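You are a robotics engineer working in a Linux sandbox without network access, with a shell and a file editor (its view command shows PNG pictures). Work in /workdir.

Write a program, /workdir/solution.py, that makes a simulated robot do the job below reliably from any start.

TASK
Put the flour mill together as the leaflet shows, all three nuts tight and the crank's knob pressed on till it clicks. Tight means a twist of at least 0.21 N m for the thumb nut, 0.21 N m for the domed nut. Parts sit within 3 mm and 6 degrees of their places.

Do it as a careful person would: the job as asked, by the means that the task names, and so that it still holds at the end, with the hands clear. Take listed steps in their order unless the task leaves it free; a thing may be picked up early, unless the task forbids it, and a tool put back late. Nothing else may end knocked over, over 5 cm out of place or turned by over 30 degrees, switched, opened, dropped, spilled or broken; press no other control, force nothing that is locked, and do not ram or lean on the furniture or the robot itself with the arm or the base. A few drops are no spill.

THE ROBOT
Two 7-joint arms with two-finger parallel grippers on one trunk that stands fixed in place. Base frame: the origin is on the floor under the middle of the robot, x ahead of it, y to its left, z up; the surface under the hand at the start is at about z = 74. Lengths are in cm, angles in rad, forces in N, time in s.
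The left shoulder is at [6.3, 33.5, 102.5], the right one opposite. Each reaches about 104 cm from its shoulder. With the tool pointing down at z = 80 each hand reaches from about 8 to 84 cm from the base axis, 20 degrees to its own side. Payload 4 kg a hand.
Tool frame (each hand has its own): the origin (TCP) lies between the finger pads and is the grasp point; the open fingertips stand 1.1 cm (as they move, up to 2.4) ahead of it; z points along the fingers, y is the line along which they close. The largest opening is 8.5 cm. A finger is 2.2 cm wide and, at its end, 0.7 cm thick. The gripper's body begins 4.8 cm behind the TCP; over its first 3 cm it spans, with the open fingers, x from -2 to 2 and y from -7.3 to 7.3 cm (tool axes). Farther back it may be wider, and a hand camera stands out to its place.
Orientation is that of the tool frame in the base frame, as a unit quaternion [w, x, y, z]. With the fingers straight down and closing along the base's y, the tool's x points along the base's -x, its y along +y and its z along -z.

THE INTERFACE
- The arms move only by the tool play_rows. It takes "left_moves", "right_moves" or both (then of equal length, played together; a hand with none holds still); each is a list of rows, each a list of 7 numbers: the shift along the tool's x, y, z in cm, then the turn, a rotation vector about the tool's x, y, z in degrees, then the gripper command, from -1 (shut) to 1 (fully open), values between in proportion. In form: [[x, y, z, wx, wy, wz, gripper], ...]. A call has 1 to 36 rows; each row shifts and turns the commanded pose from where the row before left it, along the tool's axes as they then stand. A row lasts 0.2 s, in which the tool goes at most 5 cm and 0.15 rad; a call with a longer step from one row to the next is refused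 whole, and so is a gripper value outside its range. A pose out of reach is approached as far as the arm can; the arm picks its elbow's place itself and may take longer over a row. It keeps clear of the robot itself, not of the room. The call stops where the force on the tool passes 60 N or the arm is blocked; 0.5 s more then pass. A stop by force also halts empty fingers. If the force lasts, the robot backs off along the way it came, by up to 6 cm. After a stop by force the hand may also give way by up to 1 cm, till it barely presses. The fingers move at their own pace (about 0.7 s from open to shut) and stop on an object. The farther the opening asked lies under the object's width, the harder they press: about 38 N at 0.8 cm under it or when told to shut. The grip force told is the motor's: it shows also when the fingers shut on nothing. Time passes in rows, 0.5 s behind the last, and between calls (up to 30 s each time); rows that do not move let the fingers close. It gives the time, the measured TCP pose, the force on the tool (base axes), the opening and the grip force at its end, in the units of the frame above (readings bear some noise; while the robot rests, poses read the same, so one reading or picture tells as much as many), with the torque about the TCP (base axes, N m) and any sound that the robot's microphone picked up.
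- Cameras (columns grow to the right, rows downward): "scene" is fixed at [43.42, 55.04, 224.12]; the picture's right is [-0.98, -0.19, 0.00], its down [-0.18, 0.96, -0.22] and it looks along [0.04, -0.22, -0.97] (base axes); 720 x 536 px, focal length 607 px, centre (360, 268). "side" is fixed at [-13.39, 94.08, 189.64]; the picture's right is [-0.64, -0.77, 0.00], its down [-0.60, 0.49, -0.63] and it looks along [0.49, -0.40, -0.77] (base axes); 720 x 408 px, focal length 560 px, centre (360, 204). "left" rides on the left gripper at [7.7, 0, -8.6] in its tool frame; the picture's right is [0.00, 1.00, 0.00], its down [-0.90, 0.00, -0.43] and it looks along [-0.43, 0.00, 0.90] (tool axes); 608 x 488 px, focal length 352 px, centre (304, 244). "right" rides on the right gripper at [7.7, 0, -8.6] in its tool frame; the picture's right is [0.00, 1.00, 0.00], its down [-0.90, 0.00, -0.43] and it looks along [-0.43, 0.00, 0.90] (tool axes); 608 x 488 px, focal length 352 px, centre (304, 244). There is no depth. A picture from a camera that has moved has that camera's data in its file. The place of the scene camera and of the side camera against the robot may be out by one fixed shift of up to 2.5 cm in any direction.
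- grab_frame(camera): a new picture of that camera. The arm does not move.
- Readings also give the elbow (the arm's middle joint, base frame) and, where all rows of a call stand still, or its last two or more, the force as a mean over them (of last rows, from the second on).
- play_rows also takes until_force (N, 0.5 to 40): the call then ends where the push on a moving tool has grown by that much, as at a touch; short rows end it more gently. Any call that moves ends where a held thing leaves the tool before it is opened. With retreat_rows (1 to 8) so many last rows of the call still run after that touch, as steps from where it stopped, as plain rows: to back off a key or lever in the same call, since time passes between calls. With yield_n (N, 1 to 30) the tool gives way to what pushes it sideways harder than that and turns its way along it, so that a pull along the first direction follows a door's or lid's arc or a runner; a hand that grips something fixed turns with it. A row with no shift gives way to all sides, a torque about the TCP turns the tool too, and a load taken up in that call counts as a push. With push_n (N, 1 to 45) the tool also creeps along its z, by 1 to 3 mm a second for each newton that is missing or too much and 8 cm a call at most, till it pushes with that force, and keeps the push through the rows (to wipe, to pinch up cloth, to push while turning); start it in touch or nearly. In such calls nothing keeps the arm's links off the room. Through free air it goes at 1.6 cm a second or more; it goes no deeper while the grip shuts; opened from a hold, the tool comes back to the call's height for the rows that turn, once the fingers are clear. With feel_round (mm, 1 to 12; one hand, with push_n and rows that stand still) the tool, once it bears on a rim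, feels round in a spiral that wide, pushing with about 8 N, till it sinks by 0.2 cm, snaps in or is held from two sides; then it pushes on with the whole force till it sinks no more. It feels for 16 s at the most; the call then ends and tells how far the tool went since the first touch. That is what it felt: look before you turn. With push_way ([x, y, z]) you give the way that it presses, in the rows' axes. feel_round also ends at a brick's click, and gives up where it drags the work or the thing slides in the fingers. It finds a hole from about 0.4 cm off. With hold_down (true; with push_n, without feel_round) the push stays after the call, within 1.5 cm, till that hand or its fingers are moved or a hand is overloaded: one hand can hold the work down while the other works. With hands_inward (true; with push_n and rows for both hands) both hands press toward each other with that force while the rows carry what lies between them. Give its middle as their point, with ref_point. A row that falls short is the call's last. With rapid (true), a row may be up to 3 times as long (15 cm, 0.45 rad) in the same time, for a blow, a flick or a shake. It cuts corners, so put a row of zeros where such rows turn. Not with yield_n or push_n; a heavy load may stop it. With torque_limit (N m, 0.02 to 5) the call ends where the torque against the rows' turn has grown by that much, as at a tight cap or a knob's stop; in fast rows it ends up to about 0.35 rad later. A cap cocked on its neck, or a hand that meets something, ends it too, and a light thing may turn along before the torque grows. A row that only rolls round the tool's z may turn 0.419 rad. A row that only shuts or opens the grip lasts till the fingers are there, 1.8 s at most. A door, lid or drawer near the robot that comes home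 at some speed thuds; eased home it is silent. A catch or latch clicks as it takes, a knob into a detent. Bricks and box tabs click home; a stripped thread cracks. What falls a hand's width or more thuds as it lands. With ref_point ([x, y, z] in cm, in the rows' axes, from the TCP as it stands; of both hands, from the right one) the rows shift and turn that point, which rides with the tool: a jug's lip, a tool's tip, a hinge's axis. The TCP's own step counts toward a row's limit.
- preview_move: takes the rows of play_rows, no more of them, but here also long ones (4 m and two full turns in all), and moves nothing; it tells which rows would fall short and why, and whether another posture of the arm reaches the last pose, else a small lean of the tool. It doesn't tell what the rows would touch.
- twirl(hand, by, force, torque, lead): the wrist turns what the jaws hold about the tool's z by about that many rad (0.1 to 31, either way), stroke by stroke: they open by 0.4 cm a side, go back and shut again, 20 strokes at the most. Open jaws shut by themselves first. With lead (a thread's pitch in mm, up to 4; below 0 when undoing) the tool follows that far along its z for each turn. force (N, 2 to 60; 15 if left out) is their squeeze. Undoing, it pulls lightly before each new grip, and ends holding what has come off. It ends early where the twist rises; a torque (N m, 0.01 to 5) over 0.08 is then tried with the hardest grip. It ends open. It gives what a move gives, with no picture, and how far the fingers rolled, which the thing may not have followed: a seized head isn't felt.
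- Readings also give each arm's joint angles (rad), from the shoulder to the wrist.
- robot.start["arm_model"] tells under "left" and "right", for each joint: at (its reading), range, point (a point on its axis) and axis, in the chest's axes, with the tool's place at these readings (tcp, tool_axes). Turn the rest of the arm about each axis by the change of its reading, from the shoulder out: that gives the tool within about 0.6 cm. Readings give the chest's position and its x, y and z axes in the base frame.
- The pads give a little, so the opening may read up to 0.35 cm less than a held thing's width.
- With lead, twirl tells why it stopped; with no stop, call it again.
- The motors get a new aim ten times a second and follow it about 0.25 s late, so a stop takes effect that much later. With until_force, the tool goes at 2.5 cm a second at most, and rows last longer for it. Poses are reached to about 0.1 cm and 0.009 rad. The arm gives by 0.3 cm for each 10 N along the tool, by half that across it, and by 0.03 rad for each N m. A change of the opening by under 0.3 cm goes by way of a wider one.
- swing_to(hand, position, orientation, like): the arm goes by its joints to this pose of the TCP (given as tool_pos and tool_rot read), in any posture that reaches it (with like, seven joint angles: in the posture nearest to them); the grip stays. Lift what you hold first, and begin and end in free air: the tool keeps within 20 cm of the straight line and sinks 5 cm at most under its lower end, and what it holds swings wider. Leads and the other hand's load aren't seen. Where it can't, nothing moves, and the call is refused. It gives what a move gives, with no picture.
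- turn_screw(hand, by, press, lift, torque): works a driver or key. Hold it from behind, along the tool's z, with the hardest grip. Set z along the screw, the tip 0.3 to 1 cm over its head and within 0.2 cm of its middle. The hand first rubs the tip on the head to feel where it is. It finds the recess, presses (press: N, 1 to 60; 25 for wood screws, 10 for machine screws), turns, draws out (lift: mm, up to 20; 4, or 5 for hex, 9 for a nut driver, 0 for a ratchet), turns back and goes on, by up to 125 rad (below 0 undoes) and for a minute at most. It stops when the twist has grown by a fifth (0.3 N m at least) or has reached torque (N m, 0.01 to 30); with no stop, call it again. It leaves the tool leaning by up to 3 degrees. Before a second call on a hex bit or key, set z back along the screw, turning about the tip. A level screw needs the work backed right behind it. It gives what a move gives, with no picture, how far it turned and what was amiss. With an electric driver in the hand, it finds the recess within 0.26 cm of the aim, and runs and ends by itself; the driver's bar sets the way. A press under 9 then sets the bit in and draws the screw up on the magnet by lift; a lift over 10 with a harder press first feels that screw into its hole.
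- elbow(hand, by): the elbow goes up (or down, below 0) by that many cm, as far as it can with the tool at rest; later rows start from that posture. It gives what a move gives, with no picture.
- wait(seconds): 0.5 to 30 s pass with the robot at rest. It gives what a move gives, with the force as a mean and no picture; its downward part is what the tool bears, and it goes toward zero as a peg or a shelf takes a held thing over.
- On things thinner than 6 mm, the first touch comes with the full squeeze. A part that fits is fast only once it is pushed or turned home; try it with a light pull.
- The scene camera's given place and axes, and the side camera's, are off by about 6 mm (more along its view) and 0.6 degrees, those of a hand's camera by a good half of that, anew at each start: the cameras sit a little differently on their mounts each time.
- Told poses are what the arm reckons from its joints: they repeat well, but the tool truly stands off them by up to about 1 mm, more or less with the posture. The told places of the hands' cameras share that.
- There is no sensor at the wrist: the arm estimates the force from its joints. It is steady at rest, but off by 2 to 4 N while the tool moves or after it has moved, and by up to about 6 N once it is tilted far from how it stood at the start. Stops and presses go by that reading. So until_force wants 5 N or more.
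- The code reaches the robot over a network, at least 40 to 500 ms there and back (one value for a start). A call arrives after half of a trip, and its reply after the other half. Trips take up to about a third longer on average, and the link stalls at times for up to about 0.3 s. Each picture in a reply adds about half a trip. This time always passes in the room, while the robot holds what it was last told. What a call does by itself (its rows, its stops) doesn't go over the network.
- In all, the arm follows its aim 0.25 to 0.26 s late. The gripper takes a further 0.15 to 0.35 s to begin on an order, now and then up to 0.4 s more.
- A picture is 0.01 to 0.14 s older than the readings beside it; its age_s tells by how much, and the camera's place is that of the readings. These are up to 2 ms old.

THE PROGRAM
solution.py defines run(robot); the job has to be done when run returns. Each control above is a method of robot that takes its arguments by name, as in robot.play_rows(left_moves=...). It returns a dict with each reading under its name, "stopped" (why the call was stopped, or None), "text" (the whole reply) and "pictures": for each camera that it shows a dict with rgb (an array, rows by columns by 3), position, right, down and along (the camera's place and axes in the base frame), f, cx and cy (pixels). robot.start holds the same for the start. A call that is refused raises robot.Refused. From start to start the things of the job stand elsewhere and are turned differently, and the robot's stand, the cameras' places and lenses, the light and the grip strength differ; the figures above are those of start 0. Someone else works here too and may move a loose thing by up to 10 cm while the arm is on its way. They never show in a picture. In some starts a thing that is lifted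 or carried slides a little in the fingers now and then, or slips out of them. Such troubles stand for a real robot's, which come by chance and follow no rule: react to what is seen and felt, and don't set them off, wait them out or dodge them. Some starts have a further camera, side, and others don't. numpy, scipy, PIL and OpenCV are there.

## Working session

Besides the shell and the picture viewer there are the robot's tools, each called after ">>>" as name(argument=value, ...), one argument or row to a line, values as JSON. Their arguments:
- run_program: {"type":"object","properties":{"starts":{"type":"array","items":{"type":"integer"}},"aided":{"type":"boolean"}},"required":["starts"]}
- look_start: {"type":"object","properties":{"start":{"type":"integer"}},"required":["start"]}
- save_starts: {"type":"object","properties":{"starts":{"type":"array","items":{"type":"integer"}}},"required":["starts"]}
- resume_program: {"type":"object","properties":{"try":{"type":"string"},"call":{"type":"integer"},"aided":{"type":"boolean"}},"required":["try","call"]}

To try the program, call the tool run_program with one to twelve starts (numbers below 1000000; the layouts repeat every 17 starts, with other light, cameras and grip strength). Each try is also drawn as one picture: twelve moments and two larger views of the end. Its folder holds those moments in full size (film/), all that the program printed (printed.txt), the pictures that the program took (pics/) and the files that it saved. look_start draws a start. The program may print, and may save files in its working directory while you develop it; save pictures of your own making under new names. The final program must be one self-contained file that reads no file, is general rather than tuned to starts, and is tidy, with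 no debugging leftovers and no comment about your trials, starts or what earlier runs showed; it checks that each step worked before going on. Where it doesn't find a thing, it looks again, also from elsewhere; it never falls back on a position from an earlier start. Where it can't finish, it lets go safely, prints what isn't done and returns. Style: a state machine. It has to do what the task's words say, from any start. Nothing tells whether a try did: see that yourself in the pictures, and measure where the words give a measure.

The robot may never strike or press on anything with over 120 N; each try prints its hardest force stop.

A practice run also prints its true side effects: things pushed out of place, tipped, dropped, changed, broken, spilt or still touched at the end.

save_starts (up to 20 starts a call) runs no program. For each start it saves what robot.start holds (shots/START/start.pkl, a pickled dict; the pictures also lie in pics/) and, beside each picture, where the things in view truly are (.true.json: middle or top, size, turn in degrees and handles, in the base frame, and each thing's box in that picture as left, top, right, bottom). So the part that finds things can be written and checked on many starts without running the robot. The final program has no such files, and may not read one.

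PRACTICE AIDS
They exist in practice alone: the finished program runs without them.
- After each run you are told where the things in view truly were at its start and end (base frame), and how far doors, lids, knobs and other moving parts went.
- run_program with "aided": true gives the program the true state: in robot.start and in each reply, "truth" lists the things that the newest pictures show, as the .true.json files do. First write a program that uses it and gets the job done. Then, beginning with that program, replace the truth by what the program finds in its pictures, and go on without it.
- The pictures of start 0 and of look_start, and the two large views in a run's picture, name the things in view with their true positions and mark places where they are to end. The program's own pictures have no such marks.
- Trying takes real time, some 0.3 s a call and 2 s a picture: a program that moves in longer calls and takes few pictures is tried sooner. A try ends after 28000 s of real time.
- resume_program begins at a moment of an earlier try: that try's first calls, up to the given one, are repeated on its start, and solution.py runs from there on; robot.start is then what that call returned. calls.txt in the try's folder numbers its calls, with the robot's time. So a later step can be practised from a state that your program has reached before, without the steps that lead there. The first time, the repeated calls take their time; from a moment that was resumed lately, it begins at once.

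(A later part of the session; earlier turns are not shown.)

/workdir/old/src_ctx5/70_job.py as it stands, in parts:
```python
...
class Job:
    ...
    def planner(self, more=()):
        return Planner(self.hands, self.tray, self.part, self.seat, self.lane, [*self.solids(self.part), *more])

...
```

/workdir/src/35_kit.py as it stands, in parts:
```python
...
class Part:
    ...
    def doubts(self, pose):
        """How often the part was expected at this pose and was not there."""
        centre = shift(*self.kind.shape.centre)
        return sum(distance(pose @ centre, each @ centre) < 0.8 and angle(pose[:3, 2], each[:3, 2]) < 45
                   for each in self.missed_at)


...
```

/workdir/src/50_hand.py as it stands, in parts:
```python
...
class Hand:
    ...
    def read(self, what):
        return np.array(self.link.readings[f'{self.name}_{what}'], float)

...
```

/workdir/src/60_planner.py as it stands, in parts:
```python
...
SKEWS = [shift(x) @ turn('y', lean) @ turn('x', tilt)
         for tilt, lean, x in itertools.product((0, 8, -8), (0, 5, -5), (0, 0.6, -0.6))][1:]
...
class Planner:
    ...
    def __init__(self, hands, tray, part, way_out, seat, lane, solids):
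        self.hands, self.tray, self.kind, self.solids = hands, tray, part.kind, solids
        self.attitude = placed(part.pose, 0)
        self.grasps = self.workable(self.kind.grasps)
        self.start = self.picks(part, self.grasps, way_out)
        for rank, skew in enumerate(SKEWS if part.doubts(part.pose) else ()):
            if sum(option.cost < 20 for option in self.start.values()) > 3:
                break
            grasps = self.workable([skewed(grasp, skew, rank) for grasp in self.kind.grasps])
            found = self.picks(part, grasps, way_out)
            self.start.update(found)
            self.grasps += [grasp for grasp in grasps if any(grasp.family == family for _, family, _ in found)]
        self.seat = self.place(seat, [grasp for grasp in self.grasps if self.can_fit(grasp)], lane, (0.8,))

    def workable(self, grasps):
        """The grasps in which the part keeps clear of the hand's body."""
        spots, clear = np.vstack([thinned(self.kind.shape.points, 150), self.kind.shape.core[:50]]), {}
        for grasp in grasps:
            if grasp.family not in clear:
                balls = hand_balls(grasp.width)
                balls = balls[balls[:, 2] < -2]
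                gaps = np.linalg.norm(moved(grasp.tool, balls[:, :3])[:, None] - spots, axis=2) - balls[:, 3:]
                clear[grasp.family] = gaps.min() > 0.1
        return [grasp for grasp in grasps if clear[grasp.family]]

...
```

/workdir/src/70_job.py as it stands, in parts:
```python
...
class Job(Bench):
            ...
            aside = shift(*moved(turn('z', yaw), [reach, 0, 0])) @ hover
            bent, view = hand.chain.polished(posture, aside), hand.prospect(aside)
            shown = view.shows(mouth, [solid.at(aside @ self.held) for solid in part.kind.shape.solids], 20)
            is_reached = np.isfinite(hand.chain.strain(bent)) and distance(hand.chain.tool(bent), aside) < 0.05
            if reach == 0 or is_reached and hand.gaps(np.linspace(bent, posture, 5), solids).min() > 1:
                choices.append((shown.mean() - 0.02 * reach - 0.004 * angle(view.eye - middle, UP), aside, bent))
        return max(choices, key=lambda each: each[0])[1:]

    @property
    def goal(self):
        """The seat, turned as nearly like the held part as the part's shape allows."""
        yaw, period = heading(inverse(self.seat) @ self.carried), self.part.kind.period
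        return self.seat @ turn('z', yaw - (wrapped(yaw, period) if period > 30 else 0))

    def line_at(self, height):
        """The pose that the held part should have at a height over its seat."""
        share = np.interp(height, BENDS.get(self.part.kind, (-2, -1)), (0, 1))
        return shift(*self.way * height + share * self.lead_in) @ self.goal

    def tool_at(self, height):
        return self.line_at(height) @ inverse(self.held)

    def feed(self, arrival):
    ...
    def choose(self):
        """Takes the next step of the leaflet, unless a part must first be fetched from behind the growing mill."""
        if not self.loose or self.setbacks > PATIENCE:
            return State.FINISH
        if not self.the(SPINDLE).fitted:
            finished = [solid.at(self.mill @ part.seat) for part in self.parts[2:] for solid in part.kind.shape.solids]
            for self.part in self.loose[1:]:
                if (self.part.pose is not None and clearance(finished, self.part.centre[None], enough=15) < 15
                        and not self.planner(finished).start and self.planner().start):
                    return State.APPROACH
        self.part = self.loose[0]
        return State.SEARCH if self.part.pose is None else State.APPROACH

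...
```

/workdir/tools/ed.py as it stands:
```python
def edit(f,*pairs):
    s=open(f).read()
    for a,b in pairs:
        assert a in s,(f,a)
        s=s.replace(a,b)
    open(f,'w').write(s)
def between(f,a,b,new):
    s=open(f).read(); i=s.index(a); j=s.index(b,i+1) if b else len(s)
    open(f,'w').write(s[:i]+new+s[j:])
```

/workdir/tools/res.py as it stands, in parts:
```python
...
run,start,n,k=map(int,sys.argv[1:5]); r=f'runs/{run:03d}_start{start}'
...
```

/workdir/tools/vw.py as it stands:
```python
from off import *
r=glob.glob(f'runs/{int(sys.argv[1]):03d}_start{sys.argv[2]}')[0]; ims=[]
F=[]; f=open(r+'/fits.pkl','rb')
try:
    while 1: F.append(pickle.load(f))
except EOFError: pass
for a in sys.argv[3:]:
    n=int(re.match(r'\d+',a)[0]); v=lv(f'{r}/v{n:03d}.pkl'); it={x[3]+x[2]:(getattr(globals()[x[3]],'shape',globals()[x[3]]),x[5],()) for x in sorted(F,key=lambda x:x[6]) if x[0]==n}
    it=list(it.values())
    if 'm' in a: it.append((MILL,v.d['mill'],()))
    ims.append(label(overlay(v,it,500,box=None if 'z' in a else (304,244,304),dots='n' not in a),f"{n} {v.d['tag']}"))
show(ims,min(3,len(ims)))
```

```bash
cd /workdir && cat src/45_finder.py
```

```text
# ---------------------------------------------------------------- finding loose parts

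def rough_mill(view):
    """The pose of the mill to within a few cm, from the pale tray on the red table; None if that does not show."""
    grid = np.dstack(np.meshgrid(np.arange(-10.0, 130), np.arange(-110.0, 110), [BOARD], indexing='ij'))
    pale, red = (sample(view.coloured(colour), view.project(grid), cv2.BORDER_CONSTANT) / 255
                 for colour in (PINE, MAHOGANY))
    near = np.dstack(np.meshgrid(np.arange(-55.0, 56), np.arange(-55.0, 56), [BOARD - 0.5], indexing='ij'))
    found = []
    for yaw in range(-44, 45, 2):
        gap = TRAY.solids[0].gap(moved(turn('z', -yaw), near))
        inside, around = (cv2.filter2D(tones, -1, area / area.sum(), borderType=cv2.BORDER_CONSTANT)
                          for tones, area in ((pale - red, gap < 0), (red - pale, (gap > 0) & (gap < 6))))
        scores = np.maximum(inside, 0) * around
        found.append((scores.max(), *grid.reshape(-1, 3)[scores.argmax(), :2], yaw))
    score, x, y, yaw = max(found)
    return shift(x, y) @ turn('z', yaw) if score > 0.02 else None


def settled(kind, pose):
    """The pose of a resting part, set exactly upright on its support if it stands nearly so."""
    if kind.reversible and pose[2, 2] < -0.2:
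        pose = pose @ shift(z=kind.shape.high[2]) @ turn('x', 180)
    if angle(pose[:3, 2], UP) > 2 + 20 / kind.shape.size ** 1.5:
        return pose
    upright = shift(*moved(pose, kind.shape.centre)) @ turn('z', heading(pose)) @ shift(*-kind.shape.centre)
    levels = np.array([TABLE] + [block.high[2] for block in SUPPORTS])
    drop = min(upright[2, 3] - levels, key=abs)
    return shift(z=-drop * (abs(drop) < 0.65)) @ upright


def likeness(views, kind, pose, support, solids):
    """How well the views bear out a part, from the share of its outline that shows and from its colour."""
    points, colour = moved(pose, kind.mark[0]), kind.mark[1]
    shares = np.concatenate([sample(view.coloured(colour), view.project(points)[None])[0][view.shows(points, solids)]
                             for view in views]) / 255
    return support * min(1.0, max(0.3, 2 * support - 1) + 1.4 * (shares.sum() + 1) / (len(shares) + 2))


class Finder:
    """Tries the ways in which a part can rest on the table against the edges and colours in a set of views."""

    STEP, SCALE, LEVEL = 0.35, 9.0, 76.0
    CORNER, EXTENT = np.array([-34.0, -70.0]), np.array([70.0, 140.0])
    SURE, PLAUSIBLE, CONCEIVABLE = 0.56, 0.33, 0.25
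    # For each manner of resting, how much it is believed, and how far a fit may shift and turn the part.
    MANNERS = {'upright': (1.0, (0.3, 0.3, 0.05, 1, 1, 10)), 'leaning': (0.9, (0.3, 0.3, 0.2, 4, 4, 10)),
               'lying': (0.9, (0.3, 0.3, 0.05, 1, 1, 10)), 'inverted': (0.9, (0.3, 0.3, 0.05, 1, 1, 10)),
               'tumbled': (0.8, (0.4, 0.4, 0.3, 6, 6, 10))}

    def __init__(self, views, mill, solids):
        self.views, self.mill, self.solids = views, mill, solids
        x, y = np.meshgrid(*(np.arange(0, length, self.STEP) for length in self.EXTENT), indexing='ij')
        spots = np.c_[x.ravel(), y.ravel(), 0 * x.ravel()] + [*self.CORNER, 0]
        self.columns, self.ground = x.shape[1], ground_level(spots)
        spots[:, 2] = self.ground
        self.index = np.flatnonzero((np.abs(spots[:, 0] - 1) < 24) & (np.abs(spots[:, 1]) < 59)
                                    & (LEAFLET_FOOT.gap(spots) > 0))
        self.spots = spots[self.index].astype(np.float32)
        self.eyes = moved(inverse(mill), [view.eye for view in views]).astype(np.float32)
        slants = np.linalg.norm(self.spots[:, None, :2] - self.eyes[:, :2], axis=2) / (self.eyes[:, 2] - self.LEVEL)
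        for slant, view in zip(slants.T, views):
            near = np.flatnonzero(slant < 1.2)
            slant[near] += 2 * ~view.shows(moved(mill, self.spots[near] + 1.5 * UP), solids, margin=15)
        self.choice = np.argsort(slants, 1)[:, :4]
        self.valid = np.take_along_axis(slants, self.choice, 1) < 1.2
        self.charts = np.zeros((len(views), *(self.EXTENT * self.SCALE).astype(int), 9), np.uint8)
        for chart, view in zip(self.charts, views):
            self.draw(chart, view)

    def from_above(self, view, image):
        plane = moved(self.mill, np.c_[self.CORNER + [[0, 0], [1, 0], [0, 1]], [self.LEVEL] * 3])
        origin, x, y = (plane - view.eye) @ view.pose[:3, :3]
        lens = np.c_[view.focal * np.eye(3)[:, :2], [*view.middle, 1]]
        return cv2.warpPerspective(image, lens @ np.c_[(y - origin) / self.SCALE, (x - origin) / self.SCALE, origin],
                                   self.charts.shape[2:0:-1], flags=cv2.INTER_LINEAR | cv2.WARP_INVERSE_MAP,
                                   borderMode=cv2.BORDER_REPLICATE)

    def draw(self, chart, view):
        """Charts the view from straight above: the strength of edges in eight directions; layer 8 is for a colour."""
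        grain = grain_of(self.from_above(view, view.image), 3.5)
        for layer, double in enumerate(np.arange(8) * np.pi / 4):
            strength = np.maximum(grain @ np.float32([np.cos(double), np.sin(double)]), 0) ** 2
            chart[..., layer] = cv2.blur(cv2.dilate((255 * strength).astype(np.uint8), np.ones((3, 3))), (3, 3))

    def read(self, rows, heights, points, layers, count):
        """The mean of the charts at points set on some of the spots, over the steepest views of each spot."""
        choice, valid = self.choice[rows, :count], self.valid[rows, :count]
        eyes = self.eyes[choice][:, :, None]
        stretch = (eyes[..., 2] - self.LEVEL) / np.maximum(eyes[..., 2] - (heights[:, None, None] + points[:, 2]), 1)
        cell = choice[:, :, None]
        for axis in (0, 1):
            place = (self.spots[rows, axis, None, None] + points[:, axis] - eyes[..., axis]) * stretch
            place = (place + (eyes[..., axis] - float(self.CORNER[axis]))) * self.SCALE + 0.5
            size = self.charts.shape[1 + axis]
            cell = cell * size + np.clip(place, 0, size - 1).astype(int)
        return (self.charts.ravel()[cell * 9 + layers].mean(2) / 255 * valid).sum(1) / (valid.sum(1) + 0.25)

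    def relief(self, solids):
        """The ground with the solids standing on it."""
        ground, spots = self.ground.copy(), moved(self.mill, self.spots) * [1, 1, 0]
        for solid in solids:
            rows = np.flatnonzero(self.around(solid.pose[:3, 3], solid.bulk))
            levels = solid.pose[2, 3] + np.arange(-solid.bulk, solid.bulk, 0.2)
            tops = (levels * (solid.gap(spots[rows, None] + levels[:, None] * UP) < 0.1)).max(1)
            ground[self.index[rows]] = np.maximum(ground[self.index[rows]], tops)
        return ground

    def around(self, place, radius):
        return np.linalg.norm((self.spots - moved(inverse(self.mill), place))[:, :2], axis=1) < radius

    def attitudes(self, kind, manner):
        """Attitudes of a part, each with its tilt over an edge of the tray and the spots where it may occur."""
        def spins(period):
            count = 1 + int(np.radians(period) * kind.shape.size / 1.4)
            return [turn('z', period * each / count) for each in range(count)]

        if manner == 'tumbled':
            axes, sweep_of_tilt = ('xy', 350) if kind.period > 90 else ('y', 180)
            return [(spin @ turn(axis, tilt), np.eye(4), True) for axis in axes for spin in spins(360)
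                    for tilt in range(0, sweep_of_tilt // (1 + kind.reversible) + 1, 10)]
        if manner != 'leaning':
            found = {'upright': spins(kind.period),
                     'lying': [spin @ side for side in kind.lying for spin in spins(180 if kind.reversible else 360)],
                     'inverted': [spin @ turn('x', 180) for spin in spins(kind.period) if not kind.reversible]}
            return [(attitude, np.eye(4), True) for attitude in found[manner]]
        found = []
        for axis, sign in itertools.product((0, 1), (1, -1)):
            beyond = sign * (self.spots[:, axis] - (TRAY.high if sign > 0 else TRAY.low)[axis])
            near = (beyond > -1.5) & (beyond < 5) & (TRAY.solids[0].gap(self.spots) < 5)
            for tilt in np.radians([7, 14, 22, 30]):
                tip = twist(tilt * sign * np.cross(UP, np.eye(3)[axis]))
                found += [(spin, tip, near) for spin in spins(kind.period)]
        return found

    def guesses(self, kind, manner, free, ground, count):
        """The likeliest poses, on the free spots, for a part that rests in the given manner."""
        shape, found, outlines = kind.shape, [], {}
        for attitude, tip, allowed in self.attitudes(kind, manner):
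            rows = np.flatnonzero(free & allowed)
            pose = tip @ attitude @ shift(*-shape.centre)
            levels = moved(attitude, shape.points)[:, 2]
            feet = moved(pose, thinned(shape.points, 80) if manner == 'tumbled'
                         else thinned(shape.points[levels < levels.min() + 0.1], 30))
            heights = np.zeros(len(rows), np.float32)
            for cell, foot in zip(np.round(feet[:, :2] / self.STEP).astype(int) @ [self.columns, 1], feet):
                np.maximum(heights, ground[self.index[rows] + cell] - foot[2], heights)
            vertical = tuple(pose[2, :3].round(2))
            if vertical not in outlines:
                outlines[vertical] = [thinned(each, 60) for each in shape.outline(moved(inverse(pose), [2, 1, 60]))]
            points, tangents = outlines[vertical]
            points, core = moved(pose, points).astype(np.float32), moved(pose, shape.core).astype(np.float32)
            tangents = tangents @ pose[:3, :3].T
            layers = np.round(np.arctan2(-tangents[:, 1], tangents[:, 0]) * 8 / np.pi).astype(int) % 8
            for few, views, kept in ((12, 2, 1500), (30, 3, 200), (60, 4, 30)):
                scores = (self.read(rows, heights, thinned(points, few), thinned(layers, few), views)
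                          * np.minimum(0.1 + self.read(rows, heights, core[:few // 4], 8, views), 0.7))
                best = np.argsort(-scores)[:kept]
                rows, heights, scores = rows[best], heights[best], scores[best]
            found += [(score, np.r_[spot[:2], height], pose)
                      for score, spot, height in zip(scores, self.spots[rows], heights)]
        chosen = []
        for _, centre, pose in sorted(found, key=lambda each: -each[0])[:600]:
            rivals = [other for middle, other in chosen if np.linalg.norm(middle - centre) < 1.5]
            if len(rivals) < 2 and all(np.linalg.norm(rotation_between(other, pose)) > 0.45 for other in rivals):
                chosen.append((centre, pose))
            if len(chosen) == count:
                break
        return [self.mill @ shift(*centre) @ pose for centre, pose in chosen]

    def sightings(self, parts, taken):
        """Scored poses for parts of one kind, outside the taken solids.

        Tumbled attitudes are tried last, round where a part was lost and round the best of the doubtful poses.
        """
        kind, screens = parts[0].kind, self.solids + taken
        for chart, view in zip(self.charts, self.views):
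            chart[..., 8] = self.from_above(view, view.coloured(kind.colour))
        rows = np.flatnonzero(self.valid[:, 0])
        body = np.float32(thinned(kind.shape.core, 16) - kind.shape.centre * [1, 1, 0])
        free, ground, found = np.zeros(len(self.spots), bool), self.ground, []
        free[rows] = self.read(rows, self.spots[rows, 2], body, 8, 3) > 0.02
        free[free] = clearance(taken, moved(self.mill, self.spots[free] + UP)[:, None]) > 0.6
        for manner, (belief, spreads) in self.MANNERS.items():
            found.sort(key=lambda each: -each[0])
            sure = [pose for score, pose in found if score > self.SURE]
            is_settled = sure and (len(parts) == 1 or any(distance(sure[0], each) > 3 for each in sure))
            if is_settled and (kind.shape.size > 8 or manner == 'tumbled'):
                break
            if manner == 'tumbled':
                areas = [self.around(moved(pose, kind.shape.centre), 2.5) for _, pose in found[:4 * len(parts)]]
                areas += [self.around(part.last_seen, 15) for part in parts if part.last_seen is not None]
                free, ground = np.any(areas or [free], 0), self.relief(taken + [peg.at(self.mill) for peg in PEGS])
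            for guess in self.guesses(kind, manner, free, ground, 16 if manner == 'tumbled' else 2 * len(parts) + 2):
                centre = moved(inverse(self.mill) @ guess, kind.shape.centre)
                row = np.abs(self.spots - centre)[:, :2].sum(1).argmin()
                views = [self.views[each] for each in self.choice[row][self.valid[row]]]
                if views:
                    reaches = (7, 5, 4, 3, 2) if manner == 'tumbled' else (4, 3, 2)
                    pose, support = fit(views, kind.shape, guess, spreads, screens, reaches)
                    found.append((belief * likeness(views, kind, pose, support, screens), pose))
        return found

    def find(self, parts, taken, least):
        """Gives each part a pose that scores at least so much, else its old one, or None; plain parts come last."""
        kinds = sorted(dict.fromkeys(part.kind for part in parts), key=lambda kind: -kind.shape.size)
        groups = [[kind] for kind in kinds if kind.shape.size > 6.5]
        groups += [[kind for kind in kinds[len(groups):] if (kind is DOMED_NUT) == last] for last in (False, True)]
        for group in groups:
            wanted = [part for part in parts if part.kind in group]
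            found = []
            for kind in group:
                alike = [part for part in wanted if part.kind is kind]
                for score, pose in self.sightings(alike, taken):
                    doubts = sum(part.doubts(pose) for part in alike)
                    found.append((score * 0.75 ** doubts, score, kind, pose))
                found += [(0, 1, kind, part.pose) for part in alike if part.pose is not None]
            for part in wanted:
                part.pose = None
            for _, score, kind, pose in sorted(found, key=lambda each: -each[0]):
                part = next((part for part in wanted if part.kind is kind and part.pose is None), None)
                gaps = clearance(taken, moved(pose, kind.shape.core)[:, None])
                if part and score > least and np.mean(gaps < 0) < 0.15 and gaps.min() > -0.7:
                    part.pose = pose
                    taken = taken + [solid.at(pose) for solid in kind.shape.solids]
```

```bash
cd /workdir && export OMP_NUM_THREADS=1 OPENBLAS_NUM_THREADS=1 && cat > /tmp/e.py <<'E'
exec(open('tools/ed.py').read())
edit('src/60_planner.py',('''        for rank, skew in enumerate(SKEWS if part.doubts(part.pose) else ()):
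''','''        for rank, skew in enumerate(SKEWS if self.hardship > 20 else ()):
'''),('''    def workable(self, grasps):
''','''    @property
    def hardship(self):
        """The cost of the best way to pick the part up."""
        return min((option.cost for option in self.start.values()), default=np.inf)

    def workable(self, grasps):
'''))
edit('src/70_job.py',('''                        and not self.planner(finished).start and self.planner().start):
''','''                        and self.planner(finished).hardship > self.planner().hardship + 6):
'''))
E
python /tmp/e.py; python tools/res.py 17 1029 78 1; timeout 500 python tools/sim.py 9 5 0 10 -v
```

```text
runs/017_start1029 ['77', '174.0', 's', 'swing_to'] 174.0
The mill is put together.
9 71s calls 479 looks 106  thu*:l15 dra:l15 dra:l25 bea:l0 spi:l15 low:l55 fee:l55 upp:l0 upp:l55 sto:l55 hop:l35 pil:l25 pil:l25 bri:l25 bus:l15 thu:l0 thu:l0 cra:r55 cra:l35 dom:l0 kno:r70 kno:l70 kno:l15 hit-0.1:beari:insert hit-0.1:beari:release
The mill is put together.
5 48s calls 410 looks 100  thu*:l15 dra:l15 dra:l15 bea:l35 spi:l15 low:l0 low:l55 fee:l55 upp:l55 sto:l55 hop:l35 pil:l25 pil:l15 bri:l0 bus:l15 thu:l0 thu:l0 cra:l0 dom:l25 dom:l0 kno:l15
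The mill is put together.
0 53s calls 470 looks 106  dra:l0 bea*:l0 dra:l15 bea:l0 spi:l0 low:l0 low:r55 fee:l55 upp:l55 sto:l55 hop:l55 pil:l15 pil:l15 bri:l0 bus:l25 thu:l25 thu:l0 thu:l0 cra:l0 dom:r15 dom:l0 kno:r55 kno:l0 hit-0.1:beari:insert hit-0.1:beari:release
The mill is put together.
10 65s calls 527 looks 109  dra:l0 dra:l0 bea:l0 spi:l0 low:l15 low:r55 fee:l70 upp:l-35 sto:l15 sto:r55 hop:l35 pil:l0 pil:l0 bri:l0 bus:l0 thu:l0 thu:l0 thu:r55 thu:l0 cra:l35 dom:l55 dom:r55 dom:l0 kno:l0 hit-0.1:beari:insert hit-0.1:beari:release
```

>>> resume_program(
  try="017_start1029",
  call=77,
)

```text
start 1029: the program ran to its end; ended at 315 s after 51 calls; force stops 0; side effects: none; picture: runs/019_start1029/film.png
truly, at the start (base frame, cm): flour drawer middle [68.6, 39.7, 76.9], turned -90.0 degrees; flour drawer middle [68.6, 48.9, 76.9], turned -90.0 degrees; bronze bearing middle [57.9, -8.8, 76.4], turned -6.0 degrees; spindle middle [71.0, 5.3, 84.8], turned -90.0 degrees; lower millstone middle [71.0, 59.0, 76.1], turned -90.0 degrees; feed worm middle [61.1, 68.5, 75.5], turned 102.0 degrees; upper millstone middle [50.0, 68.9, 75.4], turned 32.0 degrees; stone case middle [54.5, 51.5, 77.9], turned -90.0 degrees; hopper middle [54.5, 40.5, 78.7], turned -90.0 degrees; black pillar middle [71.0, -2.0, 81.1], turned -90.0 degrees; black pillar middle [71.0, -8.8, 81.1], turned -90.0 degrees; bridge bar middle [51.7, -5.5, 76.5], turned -90.0 degrees; white bush middle [51.5, 12.7, 76.7], turned -155.0 degrees; crank middle [75.5, 0.9, 77.0], turned 92.0 degrees; thumb nut middle [59.2, 8.3, 75.9], turned 79.0 degrees; thumb nut middle [79.5, 21.5, 74.7], turned -174.0 degrees
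truly, at the end (base frame, cm): flour drawer middle [65.9, 27.2, 77.9], turned -90.0 degrees; flour drawer middle [68.6, 48.9, 76.9], turned -90.0 degrees; bronze bearing middle [57.9, -8.8, 76.4], turned -6.0 degrees; spindle middle [71.0, 5.3, 84.8], turned -90.0 degrees; lower millstone middle [71.0, 59.0, 76.1], turned -90.0 degrees; feed worm middle [61.1, 68.5, 75.5], turned 102.0 degrees; upper millstone middle [50.0, 68.9, 75.4], turned 32.0 degrees; stone case middle [54.5, 51.5, 77.9], turned -90.0 degrees; hopper middle [54.5, 40.5, 78.7], turned -90.0 degrees; black pillar middle [71.0, -2.0, 81.1], turned -90.0 degrees; black pillar middle [71.0, -8.8, 81.1], turned -90.0 degrees; bridge bar middle [51.7, -5.5, 76.5], turned -90.0 degrees; white bush middle [51.5, 12.7, 76.7], turned -155.0 degrees; crank middle [75.5, 0.9, 77.0], turned 92.0 degrees; thumb nut middle [59.2, 8.3, 75.9], turned 79.0 degrees; thumb nut middle [77.7, 31.5, 74.7], turned -60.0 degrees
pick, drawer: the left hand stopped short
Not done: drawer, bearing, spindle, lower millstone, feed worm, upper millstone, stone case, hopper, pillar, pillar, bridge bar, bush, thumb nut, thumb nut, crank, domed nut, knob
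```

```bash
cd /workdir && python tools/res.py 17 1029 611 4
```

```text
runs/017_start1029 ['610', '1484.7', 's', 'play_rows'] 1484.7
```

>>> resume_program(
  try="017_start1029",
  call=610,
)

```text
start 1029: the program ran to its end; ended at 2647 s after 489 calls; force stops 0; side effects: mill bridge on the floor; picture: runs/020_start1029/film.png
truly, at the start (base frame, cm): flour drawer middle [68.6, 39.7, 76.9], turned -90.0 degrees; flour drawer middle [68.6, 48.9, 76.9], turned -90.0 degrees; bronze bearing middle [57.9, -8.8, 76.4], turned -6.0 degrees; spindle middle [71.0, 5.3, 84.8], turned -90.0 degrees; lower millstone middle [71.0, 59.0, 76.1], turned -90.0 degrees; feed worm middle [61.1, 68.5, 75.5], turned 102.0 degrees; upper millstone middle [50.0, 68.9, 75.4], turned 32.0 degrees; stone case middle [54.5, 51.5, 77.9], turned -90.0 degrees; hopper middle [54.5, 40.5, 78.7], turned -90.0 degrees; black pillar middle [71.0, -2.0, 81.1], turned -90.0 degrees; black pillar middle [71.0, -8.8, 81.1], turned -90.0 degrees; bridge bar middle [51.7, -5.5, 76.5], turned -90.0 degrees; white bush middle [51.5, 12.7, 76.7], turned -155.0 degrees; crank middle [75.5, 0.9, 77.0], turned 92.0 degrees; thumb nut middle [59.2, 8.3, 75.9], turned 79.0 degrees; thumb nut middle [79.5, 21.5, 74.7], turned -174.0 degrees
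truly, at the end (base frame, cm): flour drawer middle [67.2, 41.6, 76.9], turned -44.0 degrees; flour drawer middle [66.4, 52.3, 76.8], turned 98.0 degrees; bronze bearing middle [68.3, 22.6, 81.9], turned 5.0 degrees; spindle middle [68.7, 21.3, 90.6], turned -97.0 degrees; lower millstone middle [71.0, 59.0, 76.1], turned -90.0 degrees; feed worm middle [68.4, 22.1, 85.2], turned -6.0 degrees; upper millstone middle [68.3, 22.4, 83.9], turned -54.0 degrees; stone case middle [68.2, 22.4, 84.9], turned -79.0 degrees; hopper middle [68.2, 22.3, 90.5], turned -123.0 degrees; black pillar middle [68.4, 30.2, 88.1], turned -154.0 degrees; black pillar middle [68.4, 15.1, 88.1], turned -12.0 degrees; bridge bar middle [25.9, -14.2, 0.5], turned -77.0 degrees; white bush middle [68.7, 21.5, 89.8], turned -99.0 degrees; crank middle [68.8, 15.4, 98.6], turned -94.0 degrees; thumb nut middle [61.2, -9.9, 75.9], turned 27.0 degrees; thumb nut middle [68.4, 15.1, 95.8], turned 148.0 degrees
pick, thumb nut: it is no longer between the fingers
The thumb nut has left the fingers.
press, knob: it does not click
press, knob: it does not click
press, knob: it does not click
press, knob: it does not click
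press, knob: it does not click
press, knob: it does not click
press, knob: it does not click
press, knob: it does not click
carry, knob: the left arm stopped short
The knob has left the fingers.
press, knob: it does not click
Not done: knob
```

```bash
cd /workdir; ls runs/020_start1029/film; grep -n "^CHOOSE\|^FINISH" runs/020_start1029/log.txt | cut -c1-150 | sed -n '1,4p;$p'; ls -l --time-style=+%T runs/020_start1029/v00[13].pkl runs/020_start1029/log.txt; sed -n 1,45p runs/020_start1029/log.txt | cut -c1-160; export OMP_NUM_THREADS=1; python tools/vw.py 020 1029 1n 3n 4n
```

```text
00_172s.png
01_226s.png
02_320s.png
03_399s.png
04_500s.png
05_618s.png
06_803s.png
07_998s.png
08_1227s.png
09_1585s.png
10_2191s.png
11_2647s.png
3:CHOOSE  cpu 1 {'wgrab_frame': 1}
36:CHOOSE thumb nut cpu 63 {'wgrab_frame': 5, 'wswing_to': 36, 'wplay_rows': 10}
65:CHOOSE thumb nut cpu 110 {'wgrab_frame': 8, 'wswing_to': 53, 'wplay_rows': 64}
96:CHOOSE thumb nut cpu 115 {'wgrab_frame': 10, 'wswing_to': 80, 'wplay_rows': 95}
837:FINISH knob cpu 207 {'wgrab_frame': 65, 'wswing_to': 407, 'wplay_rows': 1016, 'wtwirl': 1006}
-rw-r--r-- 1 agent agent  63678 03:12:27 runs/020_start1029/log.txt
-rw-r--r-- 1 agent agent 475669 02:27:23 runs/020_start1029/v001.pkl
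-rw-r--r-- 1 agent agent 400545 02:28:54 runs/020_start1029/v003.pkl
  look v1 call 1
  look v2 call 2
CHOOSE  cpu 1 {'wgrab_frame': 1}
APPROACH thumb nut cpu 1 
  #3 1335s l swing  [ -0.22   9.15 111.02] F [-1  0  0] w 4.93   
  #4 1337s l swing  [ 9.8   8.95 82.63] F [-1  0  2] w 4.93   
  #5 1338s l play_1  [ 9.79  8.96 82.63] F [-1  0  1] w 4.93   
  look v3 call 6
    fit measure THUMB_NUT sup 0.53 c [ 9.35  8.98 74.71] d [-0.04 -0.01  0.  ] rot [ 0.1 -0.3  0. ] yaw 143.8 tilt 179.6
    fit measure THUMB_NUT sup 0.53 c [ 9.35  8.98 74.71] d [-0.04 -0.01  0.  ] rot [ 0.1 -0.2  0. ] yaw 136.7 tilt 179.7
    likeness 0.53
    fit is_other_way_up NUT_FOOT sup 0.62 c [ 9.3   9.01 75.32] d [-0.05  0.03 -0.05] rot [-2.6  3.   0. ] yaw 94.9 tilt 176.3
    move left cost 33.5 fam (1, 0, 0, 1.15, 3) w 2.75 spin 0 open 5.0 -> (array([-15.03,   7.97,  76.62]), 0, 180)
PICK thumb nut cpu 60 
  #7 1340s l play_2  [ 9.69  9.   81.71] F [-2  0  1] w 4.93   
  #8 1343s l play_11 {'until_force': 8} [ 9.71  8.99 76.78] F [-2  0  0] w 4.93   
  #9 1344s l play_2  [ 9.72  9.   76.77] F [-1 -1  0] w 4.93   
  #10 1346s l play_1  [ 9.72  9.   76.77] F [-1 -1  0] w 2.69   
  #11 1348s l play_6  [ 9.68  9.09 82.66] F [-1 -1  0] w 0.0 part [ 9.31  9.1  81.31]  
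  look v4 call 12
!! SETBACK pick thumb nut it is no longer between the fingers
RECOVER thumb nut cpu 60 
  #13 1350s l play_1  [ 9.65  9.04 82.66] F [-1  0  0] w 0.99   
SEARCH thumb nut cpu 60 
  #14 1352s l swing  [ 5.58  4.03 99.95] F [0 0 0] w 0.99   
  #15 1354s l play_1  [ 5.59  4.04 99.93] F [-1  0  0] w 8.48   
  look v5 call 16
  #17 1356s l swing  [ 4.6  14.25 94.95] F [ 0 -2  1] w 8.48   
  look v6 call 18
  #19 1358s l swing  [11.59  2.51 94.15] F [-2 -1  0] w 8.48   
  look v7 call 20
  #21 1359s l swing  [11.58 12.54 94.18] F [-1 -2  0] w 8.48   
  look v8 call 22
    seen thumb nut 0.62 [ 9.   7.3 74.7] t180 | 0.58 [ 9.   7.3 74.7] t0 | 0.56 [ 9.   7.3 74.6] t10 |
    found thumb nut (array([ 9.04,  7.31, 74.72]), 180)
CHOOSE thumb nut cpu 63 {'wgrab_frame': 5, 'wswing_to': 36, 'wplay_rows': 10}
APPROACH thumb nut cpu 63 
  #23 1391s l play_1  [11.6  12.61 94.09] F [-2  0  0] w 4.99   
  #24 1394s l swing  [ 9.43  7.34 90.06] F [-1  0  1] w 4.99   
  #25 1395s l swing  [ 9.51  7.33 82.76] F [-1  0  1] w 4.99   
  look v9 call 26
    fit measure THUMB_NUT sup 0.55 c [ 9.    7.28 74.72] d [-0.03 -0.03  0.  ] rot [-0.1 -0.2  0. ] yaw -157.4 tilt 179.6
    fit measure THUMB_NUT sup 0.55 c [ 9.    7.28 74.72] d [-0.03 -0.03  0.  ] rot [-0.1 -0.2 -0. ] yaw -158.7 tilt 179.6
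    likeness 0.55
    fit is_other_way_up NUT_FOOT sup 0.62 c [ 8.96  7.31 75.33] d [-0.05  0.03 -0.05] rot [-0.6  3.   0. ] yaw 151.6 tilt 177.3
```

View /workdir/v/a.png

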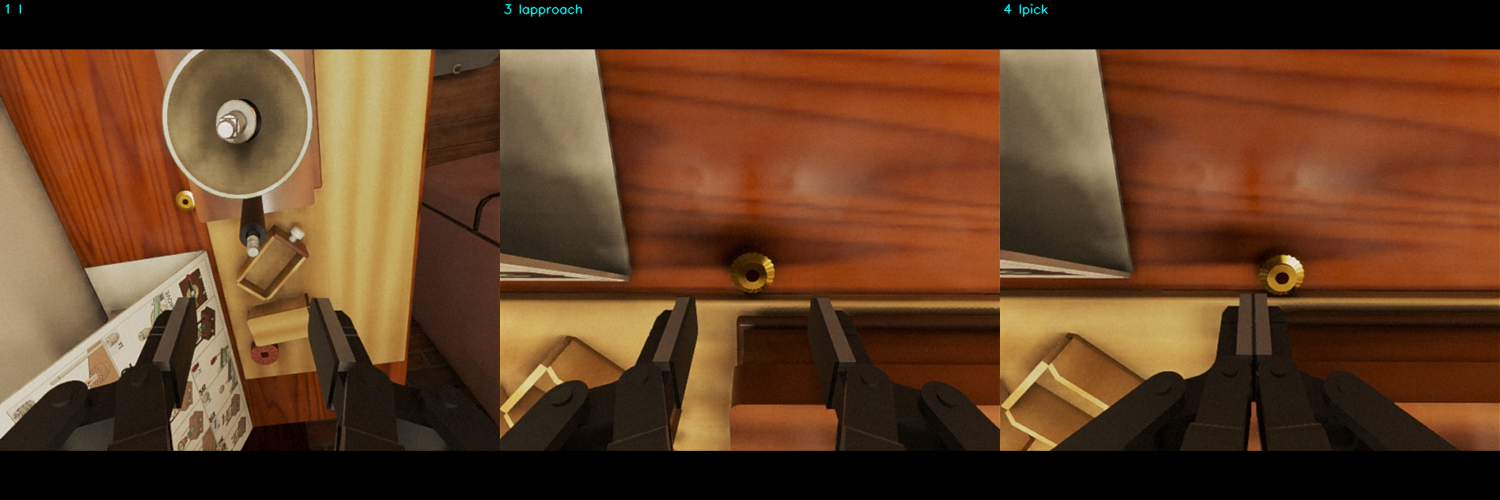

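```bash
cd /workdir && cat tools/build.sh && wc -l src/*.py && awk 'length>120 {print FILENAME": "FNR}' src/*.py && tail -40 runs/020_start1029/log.txt | cut -c1-200
```

```text
#!/bin/bash
cd /workdir; cat src/*.py exp/dbg.py $1 > solution.py; python -c "import ast;ast.parse(open('solution.py').read())"; date
    18 src/00_head.py
   147 src/10_geometry.py
    86 src/20_chain.py
   139 src/30_shapes.py
   250 src/35_kit.py
   224 src/40_vision.py
   227 src/45_finder.py
   304 src/50_hand.py
   172 src/60_planner.py
   338 src/65_bench.py
   468 src/70_job.py
  2373 total
src/40_vision.py: 195
    fit inspect_load KNOB sup 0.65 c [-15.21  -0.18  83.5 ] d [-0.06 -0.01  0.04] rot [ 0.  -0.1  0. ] yaw 25.1 tilt 0.1
CARRY knob cpu 203 
  #466 2598s l swing  [-15.4   -0.42  97.07] F [ 0  0 -2] w 2.88 part [-15.14  -0.28  93.35]  
  #467 2601s l swing  [ -2.53  -9.38 107.14] F [-1  2 -1] w 2.88 part [ -2.25  -9.45 103.41]  
  look v84 call 468
    fit inspect_load KNOB sup 0.68 c [ -2.25  -9.43 105.51] d [0. 0. 0.] rot [0. 0. 0.] yaw -14.8 tilt 0.1
    fit track BODY sup 0.73 c [-1.1  -0.03 85.99] d [ 0.01 -0.03  0.  ] rot [0.  0.  0.1] yaw 0.1 tilt 0.0
    fit track BODY sup 0.73 c [-1.1  -0.03 85.99] d [ 0.01 -0.03  0.  ] rot [0.  0.  0.1] yaw 0.1 tilt 0.0
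    fit sight_crank CRANK sup 0.14 c [ 0.19 -4.6  99.17] d [ 0.06 -0.   -0.  ] rot [-0.   0.   0.7] yaw -88.1 tilt 0.0
    fit sight_crank CRANK sup 0.18 c [ 0.41 -4.58 99.17] d [-0.01  0.    0.  ] rot [-0.  -0.  -0.2] yaw -85.4 tilt 0.0
    fit offset CRANK sup 0.16 c [ 0.16 -4.61 99.17] d [ 0.03 -0.01 -0.  ] rot [-0.  -0.   0.1] yaw -88.7 tilt 0.0
  #469 2604s l play_3  [ -0.06  -9.35 107.1 ] F [-2  0  0] w 2.88 part [  0.22  -9.42 103.38]  
  #470 2605s l play_3 {'until_force': 8} [ -0.06  -9.34 105.61] F [-1  1  1] w 2.88 part [  0.22  -9.41 101.89]  
  #471 2606s l play_2  [ -0.02  -9.34 105.2 ] F [0 2 2] w 2.88 part [  0.27  -9.41 101.48]  
    lead_in [ 0. -0. -0.]
INSERT knob cpu 205 
  #472 2610s l play_16 {'until_force': 7.0} [ -0.02  -9.34 102.06] F [-1  0  1] w 2.88 part [ 0.27 -9.41 98.34]  
  look v85 call 473
    fit inspect_load KNOB sup 0.60 c [  0.25  -9.37 100.54] d [0. 0. 0.] rot [0. 0. 0.] yaw -14.7 tilt 0.1
PRESS knob cpu 205 
  #474 2614s l play_10 {'push_n': 14} [  0.07  -9.45 101.52] F [-1  1 14] w 2.88 part [ 0.42 -9.52 97.81]  
  #475 2616s l play_10 {'push_n': 18} [  0.13  -9.6  101.38] F [-2  0 18] w 2.88 part [ 0.5  -9.68 97.67]  
  #476 2619s l play_10 {'push_n': 24} [  0.16  -9.62 101.34] F [-1  0 23] w 2.88 part [ 0.56 -9.71 97.64]  
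!! SETBACK press knob it does not click
RECOVER knob cpu 205 
  #477 2622s l play_12 {'until_force': 12} [  0.07  -9.38 105.06] F [-1  1 -1] w 2.88 part [  0.36  -9.44 101.34]  
  #478 2624s l play_5 {'until_force': 12} [  0.1   -9.39 107.16] F [ 0  0 -2] w 2.88 part [  0.39  -9.45 103.44]  
SET_DOWN knob cpu 206 
  #479 2627s l swing  [-15.43  -0.32 104.02] F [1 1 1] w 2.88 part [-15.2   -0.13 100.31]  
  #480 2630s l swing  [-15.49  -0.29  84.86] F [ 0 -1  1] w 2.88 part [-15.25  -0.12  81.14]  
  look v86 call 481
    fit inspect_load KNOB sup 0.51 c [-15.35  -0.26  83.24] d [-0.12 -0.09 -0.1 ] rot [-0.  0. -0.] yaw 35.1 tilt 0.1
  #482 2633s l play_11 {'until_force': 8} [-15.38  -0.17  79.6 ] F [-1  0  1] w 2.88 part [-15.27  -0.09  75.78]  
  #483 2635s l play_6 {'until_force': 7.0} [-15.33  -0.19  79.04] F [-1  0  2] w 2.88 part [-15.22  -0.11  75.22]  
  #484 2637s l play_1  [-15.33  -0.19  79.04] F [-1 -1  1] w 3.84   
  #485 2640s l play_12 {'until_force': 12} [-15.29  -0.15  84.85] F [ 0  0 -2] w 3.84   
CHOOSE knob cpu 207 {'wgrab_frame': 65, 'wswing_to': 407, 'wplay_rows': 1016, 'wtwirl': 1006}
FINISH knob cpu 207 {'wgrab_frame': 65, 'wswing_to': 407, 'wplay_rows': 1016, 'wtwirl': 1006}
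  #486 2644s l swing  [-18.    24.57  98.13] F [ 0 -1 -1] w 3.84   
  #487 2647s l swing  [-33.31  38.28 111.97] F [ 1  0 -1] w 3.84   
```

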